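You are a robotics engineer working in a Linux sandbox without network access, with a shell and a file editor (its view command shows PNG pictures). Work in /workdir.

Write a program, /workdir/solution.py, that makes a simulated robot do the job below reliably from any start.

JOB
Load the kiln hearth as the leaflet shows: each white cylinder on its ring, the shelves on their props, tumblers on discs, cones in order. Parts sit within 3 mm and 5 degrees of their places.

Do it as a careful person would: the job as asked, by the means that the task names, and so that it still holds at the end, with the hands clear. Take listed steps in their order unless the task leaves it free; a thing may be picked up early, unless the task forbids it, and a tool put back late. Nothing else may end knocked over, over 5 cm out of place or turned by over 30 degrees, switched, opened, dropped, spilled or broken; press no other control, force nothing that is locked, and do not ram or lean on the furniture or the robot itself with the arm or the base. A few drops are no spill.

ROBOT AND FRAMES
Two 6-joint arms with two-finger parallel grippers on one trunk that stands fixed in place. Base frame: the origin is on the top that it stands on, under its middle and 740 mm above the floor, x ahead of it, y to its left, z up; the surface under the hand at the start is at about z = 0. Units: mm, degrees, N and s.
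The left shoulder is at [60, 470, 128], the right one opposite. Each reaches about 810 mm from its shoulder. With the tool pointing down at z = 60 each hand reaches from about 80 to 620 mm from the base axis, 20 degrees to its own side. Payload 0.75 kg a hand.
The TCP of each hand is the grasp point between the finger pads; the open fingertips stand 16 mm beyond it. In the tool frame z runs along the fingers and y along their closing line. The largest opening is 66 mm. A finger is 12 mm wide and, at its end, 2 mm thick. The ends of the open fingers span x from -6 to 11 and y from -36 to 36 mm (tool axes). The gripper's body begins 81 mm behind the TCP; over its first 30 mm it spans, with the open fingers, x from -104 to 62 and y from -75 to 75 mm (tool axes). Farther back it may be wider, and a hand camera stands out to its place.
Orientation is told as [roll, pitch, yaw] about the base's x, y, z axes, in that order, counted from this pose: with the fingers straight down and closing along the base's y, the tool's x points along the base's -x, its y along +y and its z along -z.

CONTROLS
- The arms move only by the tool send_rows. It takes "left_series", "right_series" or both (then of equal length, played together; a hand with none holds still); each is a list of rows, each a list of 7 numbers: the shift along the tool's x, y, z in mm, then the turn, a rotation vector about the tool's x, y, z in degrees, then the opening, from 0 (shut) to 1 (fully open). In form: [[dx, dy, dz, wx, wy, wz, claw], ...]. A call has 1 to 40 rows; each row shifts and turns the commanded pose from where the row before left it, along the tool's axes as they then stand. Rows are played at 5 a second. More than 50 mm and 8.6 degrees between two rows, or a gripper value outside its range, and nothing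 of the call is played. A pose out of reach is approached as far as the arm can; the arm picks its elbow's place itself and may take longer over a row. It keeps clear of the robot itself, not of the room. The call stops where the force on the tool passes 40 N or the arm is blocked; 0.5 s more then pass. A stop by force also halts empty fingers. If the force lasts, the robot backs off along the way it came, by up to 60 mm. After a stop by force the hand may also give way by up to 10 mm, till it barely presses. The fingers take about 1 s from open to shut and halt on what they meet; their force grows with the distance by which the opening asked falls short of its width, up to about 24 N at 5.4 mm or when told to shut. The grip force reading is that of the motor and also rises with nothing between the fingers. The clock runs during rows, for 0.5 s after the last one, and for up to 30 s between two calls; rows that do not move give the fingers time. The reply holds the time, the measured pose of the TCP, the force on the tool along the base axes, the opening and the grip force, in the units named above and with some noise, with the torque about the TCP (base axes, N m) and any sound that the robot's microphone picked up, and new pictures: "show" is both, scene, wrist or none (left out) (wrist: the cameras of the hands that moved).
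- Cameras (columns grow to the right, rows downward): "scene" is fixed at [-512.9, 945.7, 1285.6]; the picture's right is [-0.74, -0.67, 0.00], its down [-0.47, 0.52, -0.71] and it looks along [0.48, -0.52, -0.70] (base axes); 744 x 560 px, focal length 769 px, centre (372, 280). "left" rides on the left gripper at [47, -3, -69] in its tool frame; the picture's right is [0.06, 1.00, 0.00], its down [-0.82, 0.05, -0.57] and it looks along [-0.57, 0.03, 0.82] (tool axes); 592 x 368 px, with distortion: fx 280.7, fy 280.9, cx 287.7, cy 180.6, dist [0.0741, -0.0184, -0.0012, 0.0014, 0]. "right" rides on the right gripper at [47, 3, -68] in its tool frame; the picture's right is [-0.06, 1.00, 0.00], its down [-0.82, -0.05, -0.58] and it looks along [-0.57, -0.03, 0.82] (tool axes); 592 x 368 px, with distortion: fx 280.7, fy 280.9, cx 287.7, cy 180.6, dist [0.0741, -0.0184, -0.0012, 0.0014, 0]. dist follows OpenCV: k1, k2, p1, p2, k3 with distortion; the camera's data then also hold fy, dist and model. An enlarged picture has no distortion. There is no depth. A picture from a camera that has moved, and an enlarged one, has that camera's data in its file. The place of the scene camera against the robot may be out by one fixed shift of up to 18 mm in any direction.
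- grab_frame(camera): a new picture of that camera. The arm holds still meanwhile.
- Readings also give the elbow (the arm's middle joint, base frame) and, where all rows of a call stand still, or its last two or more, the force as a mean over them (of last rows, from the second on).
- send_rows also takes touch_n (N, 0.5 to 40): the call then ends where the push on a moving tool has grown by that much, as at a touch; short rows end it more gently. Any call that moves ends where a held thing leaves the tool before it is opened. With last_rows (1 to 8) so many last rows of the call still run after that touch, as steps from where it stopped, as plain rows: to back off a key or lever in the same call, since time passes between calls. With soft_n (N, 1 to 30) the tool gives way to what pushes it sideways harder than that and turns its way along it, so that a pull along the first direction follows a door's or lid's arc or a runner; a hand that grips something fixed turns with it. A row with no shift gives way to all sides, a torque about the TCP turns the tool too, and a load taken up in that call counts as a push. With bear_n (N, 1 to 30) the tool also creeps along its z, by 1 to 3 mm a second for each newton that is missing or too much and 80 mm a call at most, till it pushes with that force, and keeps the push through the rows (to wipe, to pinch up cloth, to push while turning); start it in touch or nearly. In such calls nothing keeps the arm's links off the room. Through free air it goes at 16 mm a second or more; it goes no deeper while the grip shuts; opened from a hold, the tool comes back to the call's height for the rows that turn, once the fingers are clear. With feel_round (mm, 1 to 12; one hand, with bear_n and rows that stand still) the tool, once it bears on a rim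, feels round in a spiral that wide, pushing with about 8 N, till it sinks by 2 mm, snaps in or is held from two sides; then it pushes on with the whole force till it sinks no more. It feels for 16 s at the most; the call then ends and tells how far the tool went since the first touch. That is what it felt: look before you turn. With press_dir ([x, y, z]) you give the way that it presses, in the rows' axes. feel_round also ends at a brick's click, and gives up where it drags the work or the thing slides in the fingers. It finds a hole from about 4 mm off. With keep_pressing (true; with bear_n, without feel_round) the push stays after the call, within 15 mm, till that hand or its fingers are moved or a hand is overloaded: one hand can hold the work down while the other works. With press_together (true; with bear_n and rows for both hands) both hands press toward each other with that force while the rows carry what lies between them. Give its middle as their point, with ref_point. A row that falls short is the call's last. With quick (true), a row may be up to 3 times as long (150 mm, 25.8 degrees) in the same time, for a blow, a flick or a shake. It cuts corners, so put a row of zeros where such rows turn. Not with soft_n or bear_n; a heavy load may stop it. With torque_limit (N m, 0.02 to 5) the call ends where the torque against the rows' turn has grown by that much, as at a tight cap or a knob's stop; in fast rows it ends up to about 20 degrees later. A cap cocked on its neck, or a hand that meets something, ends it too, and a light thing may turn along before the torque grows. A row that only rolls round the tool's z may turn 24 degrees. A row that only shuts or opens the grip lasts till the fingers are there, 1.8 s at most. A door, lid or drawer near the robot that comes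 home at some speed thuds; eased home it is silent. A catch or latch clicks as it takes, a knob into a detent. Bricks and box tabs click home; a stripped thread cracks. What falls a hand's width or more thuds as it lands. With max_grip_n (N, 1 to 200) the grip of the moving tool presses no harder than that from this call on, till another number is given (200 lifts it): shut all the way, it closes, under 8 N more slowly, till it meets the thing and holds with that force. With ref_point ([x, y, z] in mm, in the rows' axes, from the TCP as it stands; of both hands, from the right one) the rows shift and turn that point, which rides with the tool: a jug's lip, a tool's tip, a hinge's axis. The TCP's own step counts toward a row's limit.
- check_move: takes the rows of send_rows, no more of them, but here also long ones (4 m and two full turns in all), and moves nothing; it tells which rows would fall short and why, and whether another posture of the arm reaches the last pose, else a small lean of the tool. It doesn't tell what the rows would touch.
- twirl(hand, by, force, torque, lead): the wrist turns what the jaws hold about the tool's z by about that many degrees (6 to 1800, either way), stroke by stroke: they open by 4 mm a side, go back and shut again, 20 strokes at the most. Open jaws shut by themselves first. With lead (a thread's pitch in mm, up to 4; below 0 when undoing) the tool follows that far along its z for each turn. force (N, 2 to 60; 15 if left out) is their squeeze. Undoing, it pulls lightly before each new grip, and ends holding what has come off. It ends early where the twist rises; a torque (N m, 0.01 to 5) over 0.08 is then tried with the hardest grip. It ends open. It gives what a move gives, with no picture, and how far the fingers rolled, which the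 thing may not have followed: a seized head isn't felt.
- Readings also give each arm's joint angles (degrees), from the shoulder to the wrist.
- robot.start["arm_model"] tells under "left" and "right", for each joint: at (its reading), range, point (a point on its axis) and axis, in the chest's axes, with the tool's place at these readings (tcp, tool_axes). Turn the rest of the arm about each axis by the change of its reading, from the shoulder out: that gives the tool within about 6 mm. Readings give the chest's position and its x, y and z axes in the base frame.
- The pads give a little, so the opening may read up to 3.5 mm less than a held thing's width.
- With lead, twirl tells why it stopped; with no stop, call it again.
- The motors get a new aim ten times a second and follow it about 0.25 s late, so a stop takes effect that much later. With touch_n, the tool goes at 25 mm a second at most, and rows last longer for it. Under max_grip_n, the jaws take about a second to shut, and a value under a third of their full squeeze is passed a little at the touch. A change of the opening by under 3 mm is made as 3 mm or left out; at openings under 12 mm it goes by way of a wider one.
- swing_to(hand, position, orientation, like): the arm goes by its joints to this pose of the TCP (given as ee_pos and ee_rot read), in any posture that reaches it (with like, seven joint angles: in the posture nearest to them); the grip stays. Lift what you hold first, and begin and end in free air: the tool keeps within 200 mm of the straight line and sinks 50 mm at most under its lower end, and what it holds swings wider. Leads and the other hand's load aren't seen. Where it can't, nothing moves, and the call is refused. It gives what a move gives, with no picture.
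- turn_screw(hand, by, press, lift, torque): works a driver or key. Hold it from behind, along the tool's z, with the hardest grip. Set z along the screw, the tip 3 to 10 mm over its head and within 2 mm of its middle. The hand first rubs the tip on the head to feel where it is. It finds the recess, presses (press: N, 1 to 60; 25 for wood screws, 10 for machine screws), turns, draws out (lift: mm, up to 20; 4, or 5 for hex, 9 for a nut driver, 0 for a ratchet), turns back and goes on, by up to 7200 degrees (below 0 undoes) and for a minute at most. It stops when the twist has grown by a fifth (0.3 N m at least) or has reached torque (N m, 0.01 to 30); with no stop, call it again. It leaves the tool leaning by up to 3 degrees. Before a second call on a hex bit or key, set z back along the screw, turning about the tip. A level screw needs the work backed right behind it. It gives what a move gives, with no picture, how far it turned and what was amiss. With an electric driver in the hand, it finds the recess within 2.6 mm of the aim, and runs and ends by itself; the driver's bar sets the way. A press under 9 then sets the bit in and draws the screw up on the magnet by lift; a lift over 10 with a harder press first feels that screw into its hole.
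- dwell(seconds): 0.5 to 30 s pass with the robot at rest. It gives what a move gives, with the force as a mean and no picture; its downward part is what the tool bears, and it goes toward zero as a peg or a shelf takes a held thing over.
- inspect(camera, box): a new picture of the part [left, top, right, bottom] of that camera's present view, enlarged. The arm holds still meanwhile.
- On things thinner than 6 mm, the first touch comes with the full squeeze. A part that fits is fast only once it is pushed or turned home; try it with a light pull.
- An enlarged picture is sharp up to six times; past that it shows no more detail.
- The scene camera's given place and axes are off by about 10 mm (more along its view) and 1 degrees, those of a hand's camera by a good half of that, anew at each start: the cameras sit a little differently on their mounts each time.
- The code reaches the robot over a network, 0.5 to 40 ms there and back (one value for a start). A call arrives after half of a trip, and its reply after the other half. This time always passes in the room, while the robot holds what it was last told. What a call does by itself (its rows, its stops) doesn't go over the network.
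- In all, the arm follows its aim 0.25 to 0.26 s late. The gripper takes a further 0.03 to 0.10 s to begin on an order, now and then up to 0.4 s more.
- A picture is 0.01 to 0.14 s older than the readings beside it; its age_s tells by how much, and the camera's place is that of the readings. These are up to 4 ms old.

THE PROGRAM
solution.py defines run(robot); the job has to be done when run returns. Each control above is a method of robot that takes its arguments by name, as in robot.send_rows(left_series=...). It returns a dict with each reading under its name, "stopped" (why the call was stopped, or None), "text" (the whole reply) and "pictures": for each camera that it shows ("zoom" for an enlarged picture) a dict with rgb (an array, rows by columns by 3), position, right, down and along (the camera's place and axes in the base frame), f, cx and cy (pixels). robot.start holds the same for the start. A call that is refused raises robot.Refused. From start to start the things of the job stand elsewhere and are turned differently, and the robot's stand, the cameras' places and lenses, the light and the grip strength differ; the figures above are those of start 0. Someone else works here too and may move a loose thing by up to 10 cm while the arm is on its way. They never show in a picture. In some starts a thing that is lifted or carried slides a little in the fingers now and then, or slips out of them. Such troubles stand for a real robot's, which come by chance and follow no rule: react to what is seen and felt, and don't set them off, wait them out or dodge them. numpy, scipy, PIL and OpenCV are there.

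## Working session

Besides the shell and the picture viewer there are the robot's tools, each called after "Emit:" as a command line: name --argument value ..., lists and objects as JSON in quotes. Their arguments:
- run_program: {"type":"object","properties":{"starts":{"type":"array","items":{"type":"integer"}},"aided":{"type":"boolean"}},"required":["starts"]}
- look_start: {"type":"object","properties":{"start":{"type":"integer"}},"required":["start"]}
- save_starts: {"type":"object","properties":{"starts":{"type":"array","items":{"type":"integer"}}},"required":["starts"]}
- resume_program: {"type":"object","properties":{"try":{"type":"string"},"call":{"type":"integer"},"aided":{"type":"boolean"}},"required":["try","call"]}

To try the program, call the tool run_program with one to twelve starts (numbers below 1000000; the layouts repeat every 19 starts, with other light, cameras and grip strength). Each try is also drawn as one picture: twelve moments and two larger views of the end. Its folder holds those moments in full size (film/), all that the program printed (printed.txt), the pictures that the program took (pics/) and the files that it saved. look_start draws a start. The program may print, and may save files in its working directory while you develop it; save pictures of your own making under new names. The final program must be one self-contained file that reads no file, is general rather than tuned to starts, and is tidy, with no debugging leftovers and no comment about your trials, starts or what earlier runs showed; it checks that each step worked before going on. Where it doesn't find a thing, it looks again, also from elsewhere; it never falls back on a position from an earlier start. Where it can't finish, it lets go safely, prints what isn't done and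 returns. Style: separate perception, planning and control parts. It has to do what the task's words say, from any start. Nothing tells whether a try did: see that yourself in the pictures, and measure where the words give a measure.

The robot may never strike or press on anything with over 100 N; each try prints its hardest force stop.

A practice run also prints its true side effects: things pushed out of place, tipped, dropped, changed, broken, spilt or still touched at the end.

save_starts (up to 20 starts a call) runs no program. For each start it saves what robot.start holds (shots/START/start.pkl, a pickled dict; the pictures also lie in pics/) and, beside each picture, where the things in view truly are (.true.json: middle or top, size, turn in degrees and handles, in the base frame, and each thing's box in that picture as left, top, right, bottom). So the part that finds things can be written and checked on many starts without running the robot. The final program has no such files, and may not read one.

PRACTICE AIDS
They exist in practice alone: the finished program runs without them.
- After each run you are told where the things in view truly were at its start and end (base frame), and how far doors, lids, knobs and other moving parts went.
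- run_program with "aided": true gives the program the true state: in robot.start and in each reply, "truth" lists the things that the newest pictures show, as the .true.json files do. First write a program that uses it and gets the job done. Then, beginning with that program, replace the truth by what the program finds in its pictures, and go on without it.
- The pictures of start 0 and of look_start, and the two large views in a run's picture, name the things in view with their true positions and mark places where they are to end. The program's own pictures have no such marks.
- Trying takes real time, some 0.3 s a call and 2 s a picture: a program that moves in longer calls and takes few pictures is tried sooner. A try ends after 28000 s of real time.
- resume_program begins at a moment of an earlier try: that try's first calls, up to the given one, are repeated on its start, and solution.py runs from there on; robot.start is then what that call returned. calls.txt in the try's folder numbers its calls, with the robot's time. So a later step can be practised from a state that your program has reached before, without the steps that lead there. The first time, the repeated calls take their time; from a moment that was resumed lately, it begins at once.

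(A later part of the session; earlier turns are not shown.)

```bash
cd /workdir; sed -n 1,175p src/b2_things.py; ls -la runs/052_start355/fm/ | head -30
```

```text
# ======================================================================================================
# Models: the things of the job, and the leaflet's plan
# ======================================================================================================

TABLE_SIZE = np.array([800, 1400])
HEARTH_TOP, POCKET_DEPTH = 46.0, 5.0
RINGS = {"wide": (31, 43, 0), "narrow": (21, -43, 40), "medium": (26, -43, -34)}
POCKETS = [(x, y) for x in (43, -43) for y in (94, -94)]
BOARD_SIZE, BOARD_TOP, SLAT_TOP = (290, 260), 9.0, 17.0
SOCKETS, SOCKET_DEPTH, SOCKET_PLAY = (34, 0, -34), 9.0, 0.6
CONE_RADII = (10.4, 3.95)
TOLERANCE = np.array([3.0, 5.0])   # mm and degrees


def hearth_shape():
    """The hearth; its x points to the rear, its origin lies on the table under the plate's middle."""
    shape = Shape(3.0).add_box(rectangle(176, 250), 26, HEARTH_TOP, 0, (0, 1, 1))
    for radius, x, y in RINGS.values():
        shape.add_ring(radius, 1.8, x, y, HEARTH_TOP)
    for x, y in POCKETS:
        shape.add_recess(rectangle(58.5, 30.4, x, y), HEARTH_TOP, 0.5)
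    shape.solids += [block((-90, -127, 0), (90, 127, 26)), block((-120, -50, 5), (-90, 50, 22))]
    return shape


def plaque_shape():
    shape = Shape(2.0).add_box(rectangle(29.7, 99.7), -7, 7)
    for y in SOCKETS:
        shape.add_recess(polygon(12.0, 3, 0, y), 6, 1.0)   # the lower edge of its bevel
    return shape


def tile_shape():
    shape = Shape(2.0).add_box(rectangle(33.8, 35.9), -35, -28.2, 1.2, (0.3, 0.3, 1), Shape.ROUND)
    shape.add_box(rectangle(7.1, 35.9), -28.2, -11, 1.2, (0, 0.3, 0), Shape.ROUND)
    return shape.add_box(rectangle(7.2, 35.9), -11, 19, 1.2, (0.7, 1, 1), Shape.ROUND)


def shelf_shape():
    shape = Shape(4.0).add_box(rectangle(58, 226), -5, 5, (1, 0, 1))
    shape.samples[np.abs(shape.samples[:, 3]) > 0.5, 16] *= 3   # the short edges alone fix it lengthwise
    return shape


def cone_shape():
    base, top = (at_height(polygon(radius, 3), z) for radius, z in zip(CONE_RADII, (-30, 30)))
    return Shape(2.0).add_prism(base, top, 0, (0.7, 1, 2.5))


def board_shape(with_rack):
    shape = Shape(5.0).add_box(rectangle(*BOARD_SIZE), 0, BOARD_TOP, 0, (0.3, 0, 1))
    if with_rack:
        shape.add_box(rectangle(34, 124, -116, -60), BOARD_TOP, 17, 0, (0.3, 0, 1))
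    else:
        for y in (80, -80):
            shape.add_box(rectangle(160, 12, 58, y), BOARD_TOP, SLAT_TOP, 0, (0, 0, 0.3))
    return shape


def leaflet_shape():
    """The leaflet on its stand; the origin is the middle of its lower edge."""
    side = np.array([[0, 0, 0], [188, 0, 0], [166, 0, 252]], float)
    shape = solids_shape(Solid(np.vstack([side + Y * 210, side - Y * 210])))
    corners = [side[0] + Y * 210, side[0] - Y * 210, side[2] - Y * 210, side[2] + Y * 210]
    face = unit(cross(corners[1] - corners[0], corners[2] - corners[1]))
    for start, end in zip(corners, corners[1:] + corners[:1]):
        tangent = unit(end - start)
        shape.add_edge(along(start, end, 6.0), tangent, face, face, bright=cross(face, tangent))
    return shape


HEARTH = hearth_shape()
FIREBOX = solids_shape(block((-88, -125, HEARTH_TOP), (88, 125, 100)))   # the space between hearth and shelves
BOARDS = {1: board_shape(False), -1: board_shape(True)}
LEAFLET = leaflet_shape()
TABLETOP = Shape(8.0).add_box(rectangle(*TABLE_SIZE), -30, 0, 0, (0, 0, 1))
WALLS = solids_shape(block((400, -900, 0), (600, 900, 1200)), block((-600, -900, 0), (600, -700, 1200)))
GROUND = Body(solids_shape(block((-2000, -2000, -100), (2000, 2000, 0))), np.eye(4))


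@dataclass(eq=False)
class Kind:
    """A kind of part, in the frame in which it is loaded: z up, x to the hearth's rear."""
    name: str
    shape: Shape
    tint: tuple            # log(red / green) and log(blue / green), less those of the grey table
    turns: int             # it looks the same after 1 / turns of a turn about its z; 0 for a round part
    rests: tuple           # the directions that can point down when it lies on a level, the usual one first
    leans: tuple           # some that are likely to when it leans on something
    flips: bool = False    # it looks the same upside down
    mottle: float = 0.0    # how far its tint varies from spot to spot

    @property
    def vivid(self):
        """Whether its colour sets it apart from the table and the boards."""
        return np.linalg.norm(self.tint) > 0.4

    @cached_property
    def symmetries(self):
        count = self.turns or 24
        spins = [make_pose(turn(Z * 360 * i / count)) for i in range(count)]
        return np.array(spins + [spin @ make_pose(turn(X * 180)) for spin in spins if self.flips])

    @cached_property
    def mass_centre(self):
        corners = self.shape.corners
        grid = np.array(list(itertools.product(*np.linspace(corners.min(0), corners.max(0), 24).T)))
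        return Z * grid[Body(self.shape, np.eye(4)).distance(grid) < 0.01, 2].mean()

    @cached_property
    def grain(self):
        """How near to its pose a guess has to come for the fit to find it."""
        return 1.3 * self.shape.bounds[1] ** 0.5

    @cached_property
    def tumbles(self):
        """Turns about its centre of mass that, between them, come near to every way in which it can look."""
        rotations, half = Rotation.random(60000, 0).as_matrix(), np.ptp(self.shape.corners, axis=0) / 2
        tree, covered, poses = KDTree((rotations * half).reshape(-1, 9)), np.zeros(len(rotations), bool), []
        for index, rotation in enumerate(rotations):
            if not covered[index]:
                alike = (rotation @ self.symmetries[:, :3, :3] * half).reshape(-1, 9)
                covered[list(itertools.chain(*tree.query_ball_point(alike, self.grain)))] = True
                poses.append(make_pose(rotation, -rotation @ self.mass_centre))
        return np.array(poses)

    @cached_property
    def undersides(self):
        """For each of its tumbles, points on the side that is down."""
        undersides = []
        for points in transform_each(self.tumbles, np.vstack([solid.surface for solid in self.shape.solids])):
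            points = points[np.argsort(points[:, 2])].astype(np.float32)
            undersides.append(points[np.unique(points[:, :2] // (0.9 * self.grain) @ [1, 1000], return_index=True)[1]])
        return undersides

    def resting(self, down, x, y, level, yaw):
        """The pose in which it lies on a level with the given direction down."""
        axis = cross(down, -Z) if abs(down[2]) < 0.999 else X
        rotation = turn(Z * yaw) @ turn(unit(axis) * angle_between(down, -Z))
        return make_pose(rotation, (x, y, level + (self.shape.corners @ down).max()))

    def yaws(self, down, step):
        """The yaws at which it looks different, when it lies with the given direction down."""
        same = sum(angle_between(symmetry[:3, :3] @ down, down) < 1 for symmetry in self.symmetries)
        return np.linspace(0, 360 / same, 1 if same > 6 else int(np.ceil(360 / same / step)), endpoint=False)


def leaning(towards, angle):
    """The direction that points down in a part that leans by the angle."""
    return np.sin(np.radians(angle)) * towards - np.cos(np.radians(angle)) * Z


def cup(name, diameter, height, tint):
    return Kind(name, Cylinder(diameter / 2, height, 2.0, 1.8, 3.4, 7.0), tint, 0, (-Z, X, Z), (leaning(X, 15),))


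def cone(name, tint):
    return Kind(name, cone_shape(), tint, 3, (-Z, unit([-60, 0, 3.22])), (leaning(-X, 25), leaning(-X, 55)))


WHITE = (0.04, -0.02)
WIDE = cup("wide cylinder", 56, 48, WHITE)
MEDIUM = cup("medium cylinder", 46, 54, WHITE)
NARROW = cup("narrow cylinder", 36, 60, WHITE)
GREEN = cup("green tumbler", 42, 52, (-0.21, -0.15))
BLUE = cup("blue tumbler", 42, 52, (-0.24, 0.34))
PROP = Kind("prop", Shape().add_box(rectangle(54, 26), -37.5, 37.5, (1, 0, 1)), (0.21, -0.31), 2,
            (-Z, Y, X), (leaning(Y, 22), leaning(X, 16)), True)
SHELF = Kind("shelf", shelf_shape(), (0.04, -0.15), 2, (-Z, Z), (), True, 0.08)
DISC = Kind("disc", Cylinder(25.96, 8, 1.0, 1.0), (0.52, -0.31), 0, (-Z,), (leaning(X, 15), leaning(X, 40)), True)
PLAQUE = Kind("plaque", plaque_shape(), (0.01, 0.02), 1, (-Z, Z, X, -X, Y, -Y), (leaning(X, 18), leaning(-X, 18)))
TILE = Kind("tile", tile_shape(), (0.47, -0.18), 2, (-Z, unit([47.2, 0, 13.3]), Y), (leaning(Y, 15), leaning(X, 15)))
YELLOW = cone("yellow cone", (0.12, -0.76))
total 65488
drwxr-xr-x 2 agent agent    4096 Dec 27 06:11 .
drwxr-xr-x 7 agent agent    4096 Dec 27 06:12 ..
-rw-r--r-- 1 agent agent  952912 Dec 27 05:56 1131_find.pkl
-rw-r--r-- 1 agent agent 1391801 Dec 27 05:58 1269_find.pkl
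-rw-r--r-- 1 agent agent 6193083 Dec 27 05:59 1361_find.pkl
-rw-r--r-- 1 agent agent 5246813 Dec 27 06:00 1433_find.pkl
-rw-r--r-- 1 agent agent 6221780 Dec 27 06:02 1537_find.pkl
-rw-r--r-- 1 agent agent 6237976 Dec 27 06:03 1629_find.pkl
-rw-r--r-- 1 agent agent 5245529 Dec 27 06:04 1701_find.pkl
-rw-r--r-- 1 agent agent 6201874 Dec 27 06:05 1793_find.pkl
-rw-r--r-- 1 agent agent 6202412 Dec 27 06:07 1885_find.pkl
-rw-r--r-- 1 agent agent 5198885 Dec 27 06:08 1957_find.pkl
-rw-r--r-- 1 agent agent 6150495 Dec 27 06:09 2049_find.pkl
-rw-r--r-- 1 agent agent 1303069 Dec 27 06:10 2110_find.pkl
-rw-r--r-- 1 agent agent 1273289 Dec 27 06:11 2144_find.pkl
-rw-r--r-- 1 agent agent 6441319 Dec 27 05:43 214_find.pkl
-rw-r--r-- 1 agent agent 1343337 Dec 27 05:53 821_find.pkl
-rw-r--r-- 1 agent agent 1421922 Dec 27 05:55 975_find.pkl
```

```bash
cd /workdir; sed -n 175,260p src/b2_things.py; cat src/b1_robot.py
```

```text
YELLOW = cone("yellow cone", (0.12, -0.76))
PINK = cone("pink cone", (0.43, 0.11))
PURPLE = cone("purple cone", (0.22, 0.47))
CONES = [YELLOW, PINK, PURPLE]
KINDS = [WIDE, MEDIUM, NARROW, GREEN, BLUE, PROP, SHELF, DISC, PLAQUE, TILE, *CONES]
COUNTS = {kind: {PROP: 4, SHELF: 2, DISC: 2}.get(kind, 1) for kind in KINDS}


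@dataclass(eq=False)
class Part(Body):
    """A body of a kind."""
    kind: Kind = None
    sure: bool = True   # whether it has been plainly seen

    @property
    def surface(self):
        return transform(self.pose, np.vstack([solid.surface for solid in self.shape.solids]))


def part(kind, pose):
    return Part(kind.shape, pose, kind)


def twins(thing, others):
    """A cone's mirror images in its faces share many edges with it; these are the ones that would rest better."""
    def oddness(pose):
        downs = -(pose @ thing.kind.symmetries)[:, 2, :3]
        lean = min(angle_between(downs, rest).min() for rest in thing.kind.rests)
        sunk = -min(body.distance(transform(pose, thing.shape.corners)).min() for body in supports)
        return lean + 3 * max(sunk - 1, 0)

    if thing.kind not in CONES:
        return []
    supports = [GROUND, *(body for body in others if body.shape in (HEARTH, SHELF.shape, *BOARDS.values()))]
    foot, top = (np.array([-radius / 2, 0, z]) for radius, z in zip(CONE_RADII, (-30, 30)))
    images = thing.pose @ thing.kind.symmetries @ motion(np.append(np.zeros(3), 180 * unit(top - foot)), foot)
    return [part(thing.kind, pose) for pose in images if oddness(pose) < oddness(thing.pose) - 2]


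@dataclass(eq=False)
class Slot:
    """A place in the leaflet: its pose in the hearth's frame, and the places that it rests on."""
    name: str
    kind: Kind
    pose: np.ndarray
    bases: tuple = ()
    depth: float = 0.0   # of the recess that it goes into

    @property
    def level(self):
        return transform(self.pose, self.kind.shape.corners)[:, 2].min()


def leaflet_plan():
    """The places in the order of the leaflet's steps."""
    def slot(name, kind, x, y, level, bases=(), depth=0.0):
        return Slot(name, kind, kind.resting(-Z, x, y, level - depth, 0), tuple(bases), depth)

    def top(base):
        return transform(base.pose, base.kind.shape.corners)[:, 2].max()

    rows, sides = {"rear": 43, "front": -43}, {"left": 1, "right": -1}
    cups = [slot(kind.name, kind, *RINGS[ring][1:], HEARTH_TOP)
            for ring, kind in (("narrow", NARROW), ("wide", WIDE), ("medium", MEDIUM))]
    props = {(row, side): slot(f"{row} {side} prop", PROP, x, 94 * sides[side], HEARTH_TOP, (), POCKET_DEPTH)
             for side in ("right", "left") for row, x in rows.items()}
    rear, front = (slot(f"{row} shelf", SHELF, x, 0, top(props[row, "left"]), [props[row, side] for side in sides])
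                   for row, x in rows.items())
    discs = [slot(f"{side} disc", DISC, 43, 55 * sign, top(rear), [rear]) for side, sign in sides.items()]
    tumblers = [slot(kind.name, kind, *disc.pose[:2, 3], top(disc), [disc]) for kind, disc in zip((GREEN, BLUE), discs)]
    plaque = slot("plaque", PLAQUE, -43, 40, top(front), [front])
    tile = slot("tile", TILE, -43, -65, top(front), [front])
    cones = [slot(kind.name, kind, -43, 40 + y, top(plaque), [plaque], SOCKET_DEPTH)
             for kind, y in zip(CONES, SOCKETS)]
    return [*cups, *props.values(), rear, front, *discs, *tumblers, plaque, tile, *cones]


PLAN = leaflet_plan()
LEVELS = {kind: np.array([0, BOARD_TOP, SLAT_TOP, *(slot.level for slot in PLAN if slot.kind in (kind, WIDE, DISC))])
          for kind in KINDS}
LEVELS[SHELF] = LEVELS[SHELF][LEVELS[SHELF] != BOARD_TOP]   # on a board, the shelves lie on its slats


# ======================================================================================================
# Models: the robot
# ======================================================================================================

SIDES = {"left": 1, "right": -1}
WIDEST = 66.0          # the gripper's largest opening
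FINGERTIP = 16.0       # how far the fingertips stand beyond the TCP
PADS = 9.0 * Z         # where the pads usually touch a part, in the tool's frame
WRIST = 200.0          # from the wrist's centre to the TCP
UPPER_ARM, FOREARM, ELBOW_CRANK = np.hypot(60, 300), 300.0, np.degrees(np.arctan2(60, 300))
JOINT_STEPS = np.array([[0, 0, 0], [0, 0, 0], [60, 0, 300], [200, 0, 0], [100, 0, 0], [105, 0, 0]], float)
JOINT_AXES = (2, 1, 1, 0, 1, 0)
FLANGE = make_pose(turn(Y * 90), X * 95)
USABLE_JOINTS = np.array([[-58, -85, 26, -115, 14, -165], [75.5, 64, 165, 115, 118, 165]], float)
STRAIGHTEST = 19.0     # the elbow's least angle on the way back from something
CAMERA_PLACE = np.array([47.0, -2.8, -68.5])   # the left hand's camera in its tool's frame, as drawn
PARKS = np.array([*([waist, lean, bend, 0, 105, 0] for lean, bend in ((-45, 115), (-25, 95))
                    for waist in (0, 20, -20, 40)),
                  [0, -62, 150, 0, 25, 0], [-40, -45, 145, 0, 25, 0], [-20, 22, 60, 0, 105, 0], [0, -10, 70, 0, 25, 0]])


def shoulder(side):
    return np.array([60.0, 470.0 * side, 128.0])


def shoulder_distance(points):
    return np.min([np.linalg.norm(points - shoulder(side), axis=-1) for side in SIDES.values()], axis=0)


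def axis_turns(axis, angles):
    """Poses that turn about a coordinate axis."""
    i, j = (axis + 1) % 3, (axis + 2) % 3
    poses = np.tile(np.eye(4), (*np.shape(angles), 1, 1))
    poses[..., i, i] = poses[..., j, j] = np.cos(np.radians(angles))
    poses[..., j, i] = np.sin(np.radians(angles))
    poses[..., i, j] = -poses[..., j, i]
    return poses


def joint_signs(side):
    return np.array([-side, 1, 1, -side, 1, -side])


def link_frames(side, joints):
    """The poses of the six links and of the tool, for one or many rows of joint angles."""
    angles = joints * joint_signs(side) - [0, 0, 90, 0, 0, 0]
    frames = [make_pose(position=shoulder(side))]
    for index, (axis, step) in enumerate(zip(JOINT_AXES, JOINT_STEPS)):
        link = axis_turns(axis, angles[..., index])
        link[..., :3, 3] = step
        frames.append(frames[-1] @ link)
    return np.stack([*frames[1:], frames[-1] @ FLANGE], axis=-3)


def solve_joints(side, tools):
    """The joint angles, elbow up and wrist bent down, for one or many tool poses; NaN where out of reach."""
    x, y, z = np.moveaxis(tools[..., :3, 3] - WRIST * tools[..., :3, 2] - shoulder(side), -1, 0)
    cosine = (x * x + y * y + z * z - UPPER_ARM ** 2 - FOREARM ** 2) / (2 * UPPER_ARM * FOREARM)
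    bend = np.arccos(np.where(np.abs(cosine) < 1, cosine, np.nan))
    lean = np.arctan2(np.hypot(x, y), z) - np.arctan2(FOREARM * np.sin(bend), UPPER_ARM + FOREARM * cosine)
    waist, lean, bend = np.degrees([np.arctan2(y, x), lean, bend])
    forearm = axis_turns(2, waist) @ axis_turns(1, lean + bend - 90)
    wrist = np.swapaxes(forearm[..., :3, :3], -1, -2) @ tools[..., :3, :3] @ FLANGE[:3, :3].T
    twist, pitch, roll = np.degrees([np.arctan2(wrist[..., 1, 0], -wrist[..., 2, 0]),
                                     np.arccos(np.clip(wrist[..., 0, 0], -1, 1)),
                                     np.arctan2(wrist[..., 0, 1], wrist[..., 0, 2])])
    return np.stack([waist, lean - ELBOW_CRANK, bend + ELBOW_CRANK, twist, pitch, roll], -1) * joint_signs(side)


def joint_room(joints):
    """The least angle that any joint has left within its usable range; negative outside of it."""
    room = np.minimum(joints - USABLE_JOINTS[0], USABLE_JOINTS[1] - joints).min(-1)
    return np.nan_to_num(room, nan=-90.0)


class ArmModel:
    """Where an arm's tool and camera truly are, given the angles that its motors read.

    The errors are: six joint offsets, six joint sags, the base's twist and the camera mount's twist.
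    """

    SPREAD = np.array([3] * 6 + [0.01, 0.5, 0.5, 0.5, 0.5, 0.01] + [4, 4, 3, 0.5, 0.5, 0.5] + [5] * 3 + [0.7] * 3)

    def __init__(self, side, mount, errors=np.zeros(24)):
        self.side, self.given_mount, self.errors = side, mount, errors
        self.base = motion(errors[12:18], shoulder(side) * [1, 1, 0])
        self.mount = mount @ motion(errors[18:], np.zeros(3))

    def moved(self, shift):
        """The same model with a correction in the base frame."""
        model = copy.copy(self)
        model.base = shift @ self.base
        return model

    def offsets(self, joints):
        frames = link_frames(self.side, joints)
        axes = np.stack([frames[..., i, :3, axis] for i, axis in enumerate(JOINT_AXES)], -2)
        weight = frames[..., 6:, :3, 3] - 110 * frames[..., 6:, :3, 2]
        levers = cross(weight - frames[..., :6, :3, 3], -Z)
        return self.errors[:6] + self.errors[6:12] * dot(axes, levers) * joint_signs(self.side) / 400

    def frames(self, joints):
        return self.base @ link_frames(self.side, joints + self.offsets(joints))

    def tool(self, joints):
        return self.frames(joints)[..., 6, :, :]

    def camera(self, joints):
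        return self.tool(joints) @ self.mount

    def rough_joints(self, tools):
        return solve_joints(self.side, inverse(self.base) @ tools) - self.errors[:6]

    def joints(self, tools):
        true = solve_joints(self.side, inverse(self.base) @ tools)
        return true - self.offsets(true - self.offsets(true))


def solids_shape(*solids):
    shape = Shape()
    shape.solids = list(solids)
    return shape


def finger_section(z, x_from, x_to, inner, flare, outer):
    """Corners of a cut through a finger, whose inner face flares towards the camera's side."""
    return [[x_from, inner, z], [x_to, inner + flare, z], [x_from, outer, z], [x_to, outer, z]]


FINGER = solids_shape(
    Solid(finger_section(16, -3, 6, 0, 0, 2.5) + finger_section(-8, -14, 17, 1.5, 3, 13)),
    Solid(finger_section(-8, -14, 17, 1.5, 3, 13) + finger_section(-50, -34, 38, 2, 9, 31)),
    block((-36, -8, -81), (40, 31, -50)))
OTHER_FINGER = solids_shape(*(Solid(solid.corners * [1, -1, 1]) for solid in FINGER.solids))
PALM = solids_shape(block((-42, -76, -112), (42, 76, -80)), block((38, -16, -92), (66, 16, -60)),
                    block((-106, -26, -158), (-40, 26, -100)), block((-45, -32, -170), (30, 32, -110)))
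LINKS = {1: solids_shape(block((-24, -36, 110), (24, 36, 325)), block((0, -48, 272), (88, 48, 328))),
         2: solids_shape(block((-25, -48, -24), (70, 48, 24)), block((70, -24, -20), (205, 24, 20))),
         3: solids_shape(block((-5, -40, -26), (125, 40, 26))),
         4: solids_shape(block((-20, -36, -30), (75, 36, 62)))}
PEDESTAL = solids_shape(Solid(np.vstack([at_height(polygon(112, 16), z) for z in (0, 22)])),
                        Solid(np.vstack([at_height(polygon(78, 16), z) for z in (0, 82)])),
                        Solid(np.vstack([at_height(polygon(60, 12), z) for z in (0, 170)])),
                        block((-200, -55, 0), (0, 55, 72)))
MAST = solids_shape(Solid(np.vstack([at_height(polygon(48, 16), z) for z in (0, 40)])),
                    Solid(np.vstack([at_height(polygon(38, 12), z) for z in (0, 110)])),
                    Solid(np.vstack([at_height(polygon(26, 8), 80), at_height(polygon(26, 8, -160), 520)])),
                    block((-190, -70, 500), (-40, 70, 780)))
STAND = [Body(PEDESTAL, make_pose(position=shoulder(side) * [1, 1, 0])) for side in SIDES.values()]
STAND.append(Body(MAST, np.eye(4)))
GUARD = solids_shape(*(Solid(np.vstack([at_height(polygon(radius, 16), z) for z in (0, top)]))
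                       for radius, top in ((112, 80), (92, 200))))
GUARDS = [Body(GUARD, body.pose) for body in STAND[:2]]   # the arms refuse to take a hand nearer to a shoulder


def finger_bodies(tool, opening):
    return [Body(FINGER, tool @ make_pose(position=Y * opening / 2)),
            Body(OTHER_FINGER, tool @ make_pose(position=-Y * opening / 2))]


def arm_bodies(frames, opening):
    """An arm's links, palm and fingers."""
    links = [Body(shape, frames[..., index, :, :]) for index, shape in LINKS.items()]
    return [*links, Body(PALM, frames[..., 6, :, :]), *finger_bodies(frames[..., 6, :, :], opening)]
```

```bash
cd /workdir; cat src/e1_routes.py src/e2_grasps.py
```

```text
# ======================================================================================================
# Planning: clearances, routes and viewpoints
# ======================================================================================================

def clearance(shape, poses, obstacles, limit=40.0):
    """For each pose of the shape, its least distance to the obstacles, up to the limit."""
    least = np.full(len(poses), float(limit))
    for solid in shape.solids:
        centres = transform_each(poses, solid.centre[None])[:, 0]
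        for body in obstacles:
            frame = inverse(body.pose)
            for other in body.shape.solids:
                near = other.distance(transform(frame, centres)) - solid.radius < least
                if near.any():
                    points = transform_each(frame @ poses[near], solid.surface)
                    least[near] = np.minimum(least[near], other.distance(points).min(1))
    return least


def arm_clearance(model, joints, opening, obstacles, load=None, limit=40.0):
    """For rows of joint angles, the least distance to the obstacles of the arm and of its load (a body in its tool)."""
    frames = model.frames(joints)
    moving = arm_bodies(frames, opening)
    if load is not None:
        moving.append(Body(load.shape, frames[:, 6] @ load.pose))
    upper_arm, rest = moving[0], moving[1:]
    gaps = [clearance(upper_arm.shape, upper_arm.pose, [body for body in obstacles if body not in STAND], limit)]
    gaps += [clearance(body.shape, body.pose, obstacles, limit) for body in rest]
    gaps += [clearance(body.shape, body.pose, GUARDS, limit) + 10 for body in rest[3:]]
    return np.min(gaps, axis=0).clip(max=limit)


def paced(side, path, stride):
    """A path of joint angles cut into rows of about the stride (mm), shorter ones at its start and end."""
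    fine = np.vstack([np.linspace(a, b, int(np.abs(b - a).max() / 2) + 2) for a, b in zip(path, path[1:])])
    tools = link_frames(side, fine)[:, 6]
    shift = np.linalg.norm(np.diff(tools[:, :3, 3], axis=0), axis=1)
    swing = np.linalg.norm(np.diff(tools[:, :3, :3], axis=0), axis=(1, 2)) * np.degrees(0.5 ** 0.5)
    done = np.concatenate([[0], np.cumsum(np.maximum(shift, 5.5 * swing) + 1e-6)])
    count = int(done[-1] / stride + min(2.0, done[-1] / 6)) + 1
    strides = np.minimum(np.minimum(np.arange(1, count + 1) / 2.5, np.arange(count, 0, -1) / 3), 1)
    marks = np.cumsum(strides) / strides.sum() * done[-1]
    return np.column_stack([np.interp(marks, done, column) for column in fine.T])


def raised(joints, angle):
    """The posture with the arm swung up at its shoulder and the tool pointing much as before."""
    change = angle * np.array([0, -1, 0, 0, np.cos(np.radians(joints[3])), 0])
    return np.clip(joints + change, np.minimum(USABLE_JOINTS[0], joints), np.maximum(USABLE_JOINTS[1], joints))


def upright(joints):
    """The posture with the elbow over the shoulder and the hand held high, free to swing round."""
    return np.array([joints[0], -10, 75, 0, 110, joints[5]])


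def plan_route(model, start, goal, opening, obstacles, load=None, margin=28.0):
    """Joint angles that lead to the goal, as low as keeps the margin; None if there is no such route."""
    angles = sorted(itertools.product((0, 7, 15, 26, 40), repeat=2), key=lambda pair: sum(pair) + max(pair))
    routes = [np.array([start, raised(start, up), raised(goal, down), goal]) for up, down in angles]
    routes += [np.array([start, raised(start, up), upright(start), upright(goal), raised(goal, down), goal])
               for up, down in angles[:9]]
    for wanted in (margin, 0.5 * margin):
        for corners in routes:
            path = np.vstack([start, paced(model.side, corners, 22.0)])
            gaps = arm_clearance(model, path, opening, obstacles, load, wanted + 1)
            gone = np.concatenate([[0], np.cumsum(np.linalg.norm(np.diff(model.tool(path)[:, :3, 3], axis=0), axis=1))])
            needed = np.minimum(np.minimum(gaps[0] + 0.08 * gone, gaps[-1] + 0.08 * (gone[-1] - gone)) - 2, wanted)
            if np.all(gaps >= needed):
                return corners[1:]
    return None


def travel(start, goals):
    """How long the way from one posture to others is, in degrees of the large joints."""
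    return np.linalg.norm((goals - start) * [1, 1, 0.8, 0.5, 0.5, 0.35], axis=-1)


def viewpoints(model, target, distances, slants):
    """The postures in which the hand's camera is aimed at the target; slants count from the vertical."""
    cameras = []
    for slant, bearing, spin in itertools.product(slants, range(0, 360, 30), range(0, 360, 30)):
        rotation = turn(Z * bearing) @ turn(Y * (180 + slant)) @ turn(Z * spin)
        cameras += [make_pose(rotation, target - distance * rotation[:, 2]) for distance in distances]
    joints = model.joints(np.array(cameras) @ inverse(model.mount))
    return joints[(joint_room(joints) > 6) & (np.abs(joints[:, 3]) < 80)]


def watching_postures(model, start, thing, other_eye, obstacles):
    """Postures, the best first, from which a hand's camera sees a part freely and crosswise to another eye."""
    postures = viewpoints(model, thing.position, (270, 350), (40, 55, 70))
    eyes, which = np.unique(model.camera(postures)[:, :3, 3].round(-1), axis=0, return_inverse=True)
    points = transform(thing.pose, thing.shape.samples[::3, :3]) + thing.shape.bounds[1] / 3 * Z
    unseen = np.array([np.any([body.hides(points, eye, 2.0) for body in obstacles], axis=0).mean() for eye in eyes])
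    along_other = unit(eyes - thing.position) @ unit(other_eye - thing.position)
    costs = (4 * unseen + along_other ** 2)[which.ravel()] + travel(start, postures) / 300
    postures = postures[np.argsort(costs)[:min(60, (unseen[which] < 0.6).sum())]]
    return postures[arm_clearance(model, postures, WIDEST, obstacles, limit=55) >= 55]


def hidden(model, posture, points, eye):
    """Which of the points an arm in a posture hides from an eye."""
    return np.any([body.hides(points, eye, 5.0) for body in arm_bodies(model.frames(posture), WIDEST)], axis=0)


def parking_postures(model, obstacles, eye, watched):
    """The postures in which an arm can rest safely; first those that hide the least of some sets of points."""
    shares = np.array([sum(hidden(model, posture, points, eye).mean() for points in watched) for posture in PARKS])
    risks = np.maximum(40 - arm_clearance(model, PARKS, WIDEST, obstacles), 0)
    order = np.argsort(400 * shares + 3 * risks + 1.5 * np.arange(len(PARKS)))
    return PARKS[order[risks[order] < risks.min() + 15]]


def calibration_postures(model, target, start, obstacles, count, random):
    """Postures that together tell the most about the arm's errors, in an order that keeps the way short."""
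    joints = viewpoints(model, target, (270, 340, 430, 540), (8, 25, 40, 55))
    joints = joints[random.permutation(len(joints))[:500]]
    joints = joints[arm_clearance(model, joints, WIDEST, obstacles) >= 40]
    cameras = model.camera(joints)
    weights = 300 / np.linalg.norm(cameras[:, :3, 3] - target, axis=1)[:, None, None] / np.repeat([0.3, 0.12], 3)
    effects = []
    for errors in model.errors + 0.01 * np.diag(ArmModel.SPREAD):
        change = ArmModel(model.side, model.given_mount, errors).camera(joints) @ np.linalg.inv(cameras)
        shifts = transform_each(change, target[None])[:, 0] - target
        effects.append(100 * np.hstack([shifts, turn_vector(change[:, :3, :3])]))
    effects = np.stack(effects, 1) * weights
    gains, known, chosen = effects @ np.swapaxes(effects, 1, 2), np.eye(len(ArmModel.SPREAD)), []
    for _ in range(min(count, len(joints))):
        best = np.linalg.slogdet(known + gains)[1].argmax()
        known, gains[best] = known + gains[best], 0
        chosen.append(joints[best])
    ordered = [start]
    while chosen:
        ordered.append(chosen.pop(travel(ordered[-1], np.array(chosen)).argmin()))
    return ordered[1:]


# ======================================================================================================
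# Planning: grasps, and the room that they need
# ======================================================================================================

class Relief(HeightMap):
    """Tells quickly how much room there is for a hand coming from above."""

    MARGINS = np.array([0, 1.5, 3, 6, 12])
    UPWARD = 0.4   # a gap above a surface counts as 1 / UPWARD times as wide as one beside it

    def __init__(self, bodies):
        super().__init__([*bodies, *GUARDS])
        self.layers = np.array([self.widened(margin) + np.float32(self.UPWARD * margin) for margin in self.MARGINS])
        self.spikes = np.vstack([np.zeros((0, 3)), *(transform(body.pose, SPIKES[body.shape])
                                                     for body in bodies if body.shape in SPIKES)])

    def room(self, poses, points):
        """For each pose, the margin that the points (one set, or one for each pose) keep from the relief."""
        rooms = np.zeros(len(poses))
        for first in range(0, len(poses), 400):
            rows = slice(first, first + 400)
            placed = transform_each(poses[rows], points if points.ndim == 2 else points[rows])
            cells = self.indices(placed)
            gaps = np.array([(placed[..., 2] - layer[cells]).min(1) for layer in self.layers])
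            shares = np.clip(gaps[:-1] / np.maximum(gaps[:-1] - gaps[1:], 1e-6), 0, 1)
            rooms[rows] = np.diff(self.MARGINS) @ shares
        return rooms

    def hand_room(self, tools, opening):
        """The margin of the open hand. Thin parts could slip between its points, so theirs are tested against it."""
        rooms = self.room(tools, hand_points([opening])[0])
        offsets = self.spikes - tools[:, None, :3, 3]
        tool, spike = np.nonzero((dot(offsets, offsets) < 200 ** 2) & (rooms[:, None] > 0))
        points = np.einsum("kji,kj->ki", tools[tool, :3, :3], offsets[tool, spike])
        beside = np.column_stack([points[:, 0], np.abs(points[:, 1]) - opening / 2, points[:, 2]])
        for shape, growths, own in ((FINGER, FINGER_GROWTHS, beside), (PALM, PALM_GROWTHS, points)):
            for solid, growth in zip(shape.solids, growths):
                np.minimum.at(rooms, tool, solid.distance(own) - growth)
        return rooms

    def free_spots(self, world, radius, near, count):
        """Level spots on the table or on its boards, well spread: roomy ones that are not far from some points."""
        steps = cv2.morphologyEx(self.heights, cv2.MORPH_GRADIENT, np.ones((3, 3), np.uint8)) > 1.0
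        level, low = (cv2.distanceTransform((~mask).astype(np.uint8), cv2.DIST_L2, 5) * self.CELL
                      for mask in (steps, self.heights > SLAT_TOP + 1))
        spots = level_grid((340, 0), 260, 640, 10.0)
        cells = tuple(self.cells(spots).T)
        spots[:, 2] = self.heights[cells]
        rooms = np.where((level[cells] > radius + 6) & (low[cells] > radius + 14), np.minimum(low[cells], 90), 0)
        rooms[~world.on_table(spots) | (shoulder_distance(spots) > 600)] = 0
        rooms /= 1 + np.linalg.norm(spots[:, None] - near, axis=2).mean(1) / 500
        return spots[[column for _, column in best_ratings(rooms[None], spots, count, 60)]]


def spread_points(shape, spacings, growths):
    """Points on a shape's solids, each solid with its own spacing and grown by its own margin."""
    points = []
    for solid, spacing, growth in zip(shape.solids, spacings, growths):
        _, first = np.unique(np.floor(solid.surface / spacing), axis=0, return_index=True)
        own = np.vstack([solid.corners, solid.surface[first]])
        points.append(own + growth * unit(own - solid.centre))
    return np.vstack(points)


FINGER_GROWTHS, PALM_GROWTHS = (0, 1, 3), (7, 5, 7, 7)
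FINGER_POINTS = spread_points(FINGER, (5, 10, 20), FINGER_GROWTHS)
PALM_POINTS = spread_points(PALM, (20, 16, 20, 40), PALM_GROWTHS)
SPIKES = {kind.shape: spread_points(kind.shape, (14, 14, 14), (0, 0, 0)) for kind in (TILE, *CONES)}
LINK_POINTS = {index: spread_points(LINKS[index], (60, 60), (12, 12)) for index in (2, 3, 4)}
FINGER_GAP = 5.0       # between each finger and the part on the way down to it
HOVER = 55.0           # how far above a grasp or a place the hand stops to look
STEEPEST = 58.0        # the tool's largest angle from pointing down
TIGHTEST = 1.0         # the least room between the hand and other things
RELAY_COST = 5.0
SKEWS = (0, 7, -7, 14, -14)


def hand_points(openings):
    fingers = FINGER_POINTS + np.asarray(openings)[:, None, None] / 2 * Y
    palms = np.broadcast_to(PALM_POINTS, (len(fingers), *PALM_POINTS.shape))
    return np.concatenate([fingers, fingers * [1, -1, 1], palms], axis=1)


@dataclass
class Grasps:
    """Poses of the tool in a part's frame, with the width held, the spot touched and a cost for each."""
    tools: np.ndarray
    widths: np.ndarray
    contacts: np.ndarray
    costs: np.ndarray

    def __getitem__(self, index):
        return Grasps(*(column[index] for column in vars(self).values()))

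    @property
    def openings(self):
        return np.minimum(self.widths + 2 * FINGER_GAP, WIDEST)

    def skewed(self, angle):
        """The same grasps with the tool leaning along its closing line; the part rights itself between the pads."""
        lifts = np.maximum(self.openings / 2 * np.sin(np.radians(abs(angle))) - 2.5, 0)
        lifted = shifted(self.tools, -lifts[:, None] * self.tools[:, :3, 2])
        return replace(self, tools=lifted @ motion(np.array([0, 0, 0, angle, 0, 0]), PADS))


def grasp_fan(contact, closing, width, cost=0.0, depth=7.0, floor=None, step=10):
    """Grasps that close along one line, coming from all round it; the fingertips stay above a floor, if given."""
    for angle in range(0, 360, step):
        approach = turn(closing * angle) @ (X if closing[2] else -Z)
        rotation = np.column_stack([cross(closing, approach), closing, approach])
        tool = make_pose(rotation, contact - rotation @ [1.5, 0, FINGERTIP - depth])
        if floor is not None and approach[2] < 0:
            tool[2, 3] += max(0.0, floor - transform(tool, FINGER.solids[0].corners)[:, 2].min())
        if floor is None or approach[2] < -0.5:
            yield tool, width, contact, cost


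def cone_fans():
    """Across a face and the opposite edge.

    A lying cone's faces slope too much to lift it by. It is lifted from end to end or, where it overhangs a step,
    by the two edges of the face that it lies on.
    """
    def radius(z):
        return np.interp(z, (-30, 30), CONE_RADII)

    lying, fans = YELLOW.resting(YELLOW.rests[1], 0, 0, 0, 0), []
    for side in (1, -1):
        fans += [grasp_fan(np.array([radius(z) / 4, 0, z]), side * X, 1.5 * radius(z), cost)
                 for z, cost in ((6, 0), (16, 1), (-2, 2.5))]
        fans += [grasp_fan(np.array([-radius(z) / 2, 0, z]), side * Y, 3 ** 0.5 * radius(z), cost, depth=4.5)
                 for z, cost in ((9, 5), (15, 6), (2, 6.5))]
        endwise = grasp_fan(np.zeros(3), side * X, 60.0, 6.0, depth=0.0, floor=1.3)
        fans.append([(inverse(lying) @ tool, *rest) for tool, *rest in endwise])
    return fans


def grasps_of(kind):
    width, length, height = np.ptp(kind.shape.corners, axis=0)
    if kind is DISC:
        fans = [grasp_fan(-1.5 * Z, Y, width, depth=3.0, floor=-2.4)]
    elif kind is SHELF:
        fans = [grasp_fan(y * Y, X, width, cost + abs(y) / 6, depth, floor, 5)
                for depth, floor, cost in ((8.0, -9.0, 0.0), (3.0, -3.4, 3.0)) for y in (0, 12, -12)]
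    elif kind is PLAQUE:
        fans = [grasp_fan(y * Y, side * X, width, abs(y) / 12, depth=5.0) for y in (0, 15, -15) for side in (1, -1)]
        fans += [grasp_fan(z * Z, side * X, width, 0.2, depth=2.8) for z in (1.2, -1.2) for side in (1, -1)]
        fans += [grasp_fan(y * Y, side * Z, height, 2.0) for y in (17, -17) for side in (1, -1)]
    elif kind is PROP:
        fans = [grasp_fan(z * Z, axis, size, cost + extra) for z, cost in ((24, 0.0), (30, 0.8), (12, 0.5), (0, 1.0))
                for axis, size, extra in ((Y, length, 0.0), (X, width, 0.5))]
    elif kind is TILE:
        fans = [grasp_fan(z * Z, axis, size, cost + extra) for z, cost in ((5, 0.0), (11, 0.7), (-9, 1.5))
                for axis, size, extra in ((X, 7.0, 0.0), (Y, length, 2.0))]
        fans += [grasp_fan(-13 * Z, Y, length, 3.5, depth=4.0, step=5)]
    elif kind in CONES:
        fans = cone_fans()
    else:
        fans = [grasp_fan(z * Z, Y, width, cost)
                for z, cost in ((height / 2 - 13, 0.0), (height / 2 - 7, 0.8), (0, 0.8), (13 - height / 2, 1.5))]
    grasps = Grasps(*(np.array(column, float) for column in zip(*itertools.chain(*fans))))
    backs = hand_points(grasps.widths)[:, hand_points([0])[0, :, 2] < -45]
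    return grasps[Body(kind.shape, np.eye(4)).distance(transform_each(grasps.tools, backs)).min(1) > 3]


GRASPS = {kind: grasps_of(kind) for kind in KINDS}


def leeway(joints):
    """The joints' room; that of a nearly straight elbow counts for less, as it yields little reach."""
    return np.fmin(joint_room(joints), 0.4 * (joints[:, 2] - USABLE_JOINTS[0, 2]))


def hand_costs(model, tools, openings, relief, start=None):
    """The cost of having the hand at each of some poses, coming from a posture if given; infinite where it can't be."""
    joints, costs, rooms = model.rough_joints(tools), np.full(len(tools), np.inf), np.zeros(len(tools))
    reach = np.minimum(leeway(joints), leeway(model.rough_joints(shifted(tools, HOVER * Z))))
    for opening in np.unique(openings):
        same = (openings == opening) & (reach > 1.5)
        rooms[same] = relief.hand_room(tools[same], opening)
    roomy = rooms > TIGHTEST
    frames = model.frames(joints[roomy])
    for index, points in LINK_POINTS.items():
        rooms[roomy] = np.minimum(rooms[roomy], relief.room(frames[:, index], points))
    roomy = rooms > TIGHTEST
    tools, joints, reach, rooms = (column[roomy] for column in (tools, joints, reach, rooms))
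    costs[roomy] = ((angle_between(tools[:, :3, 2], -Z) / 32) ** 2 + (7 / reach) ** 2 + (5.5 / rooms) ** 2
                    + (angle_between(tools[:, :3, :3] @ model.mount[:3, 2], -Z) / 62) ** 4
                    + (0 if start is None else travel(start, joints) / 250))
    return costs


def station_costs(model, kind, poses, grasps, relief, start=None):
    """The cost of each grasp (columns) on the part at each pose (rows), and its best tool pose among the symmetries."""
    turned = poses[:, None] @ kind.symmetries
    approaches = turned[..., 2, :3] @ grasps.tools[:, :3, 2].T
    slopes = np.degrees(np.arcsin(np.clip(np.abs(turned[..., 2, :3] @ grasps.tools[:, :3, 1].T), 0, 1)))
    station, symmetry, grasp = np.nonzero((approaches < -np.cos(np.radians(STEEPEST))) & (slopes < 32))
    tools = turned[station, symmetry] @ grasps.tools[grasp]
    levers = np.einsum("kij,kj->ki", turned[station, symmetry, :3, :3], grasps.contacts[grasp] - kind.mass_centre)
    costs = (hand_costs(model, tools, grasps.openings[grasp], relief, start)
             + (slopes[station, symmetry, grasp] / 12) ** 2
             + dot(levers[:, :2], levers[:, :2]) / 16 ** 2 + (np.minimum(levers[:, 2], 0) / 10) ** 2)
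    least = np.full((len(poses), len(grasps.costs)), np.inf)
    best = np.zeros((*least.shape, 4, 4))
    order = np.argsort(-costs)
    least[station[order], grasp[order]], best[station[order], grasp[order]] = costs[order], tools[order]
    return least, best
```

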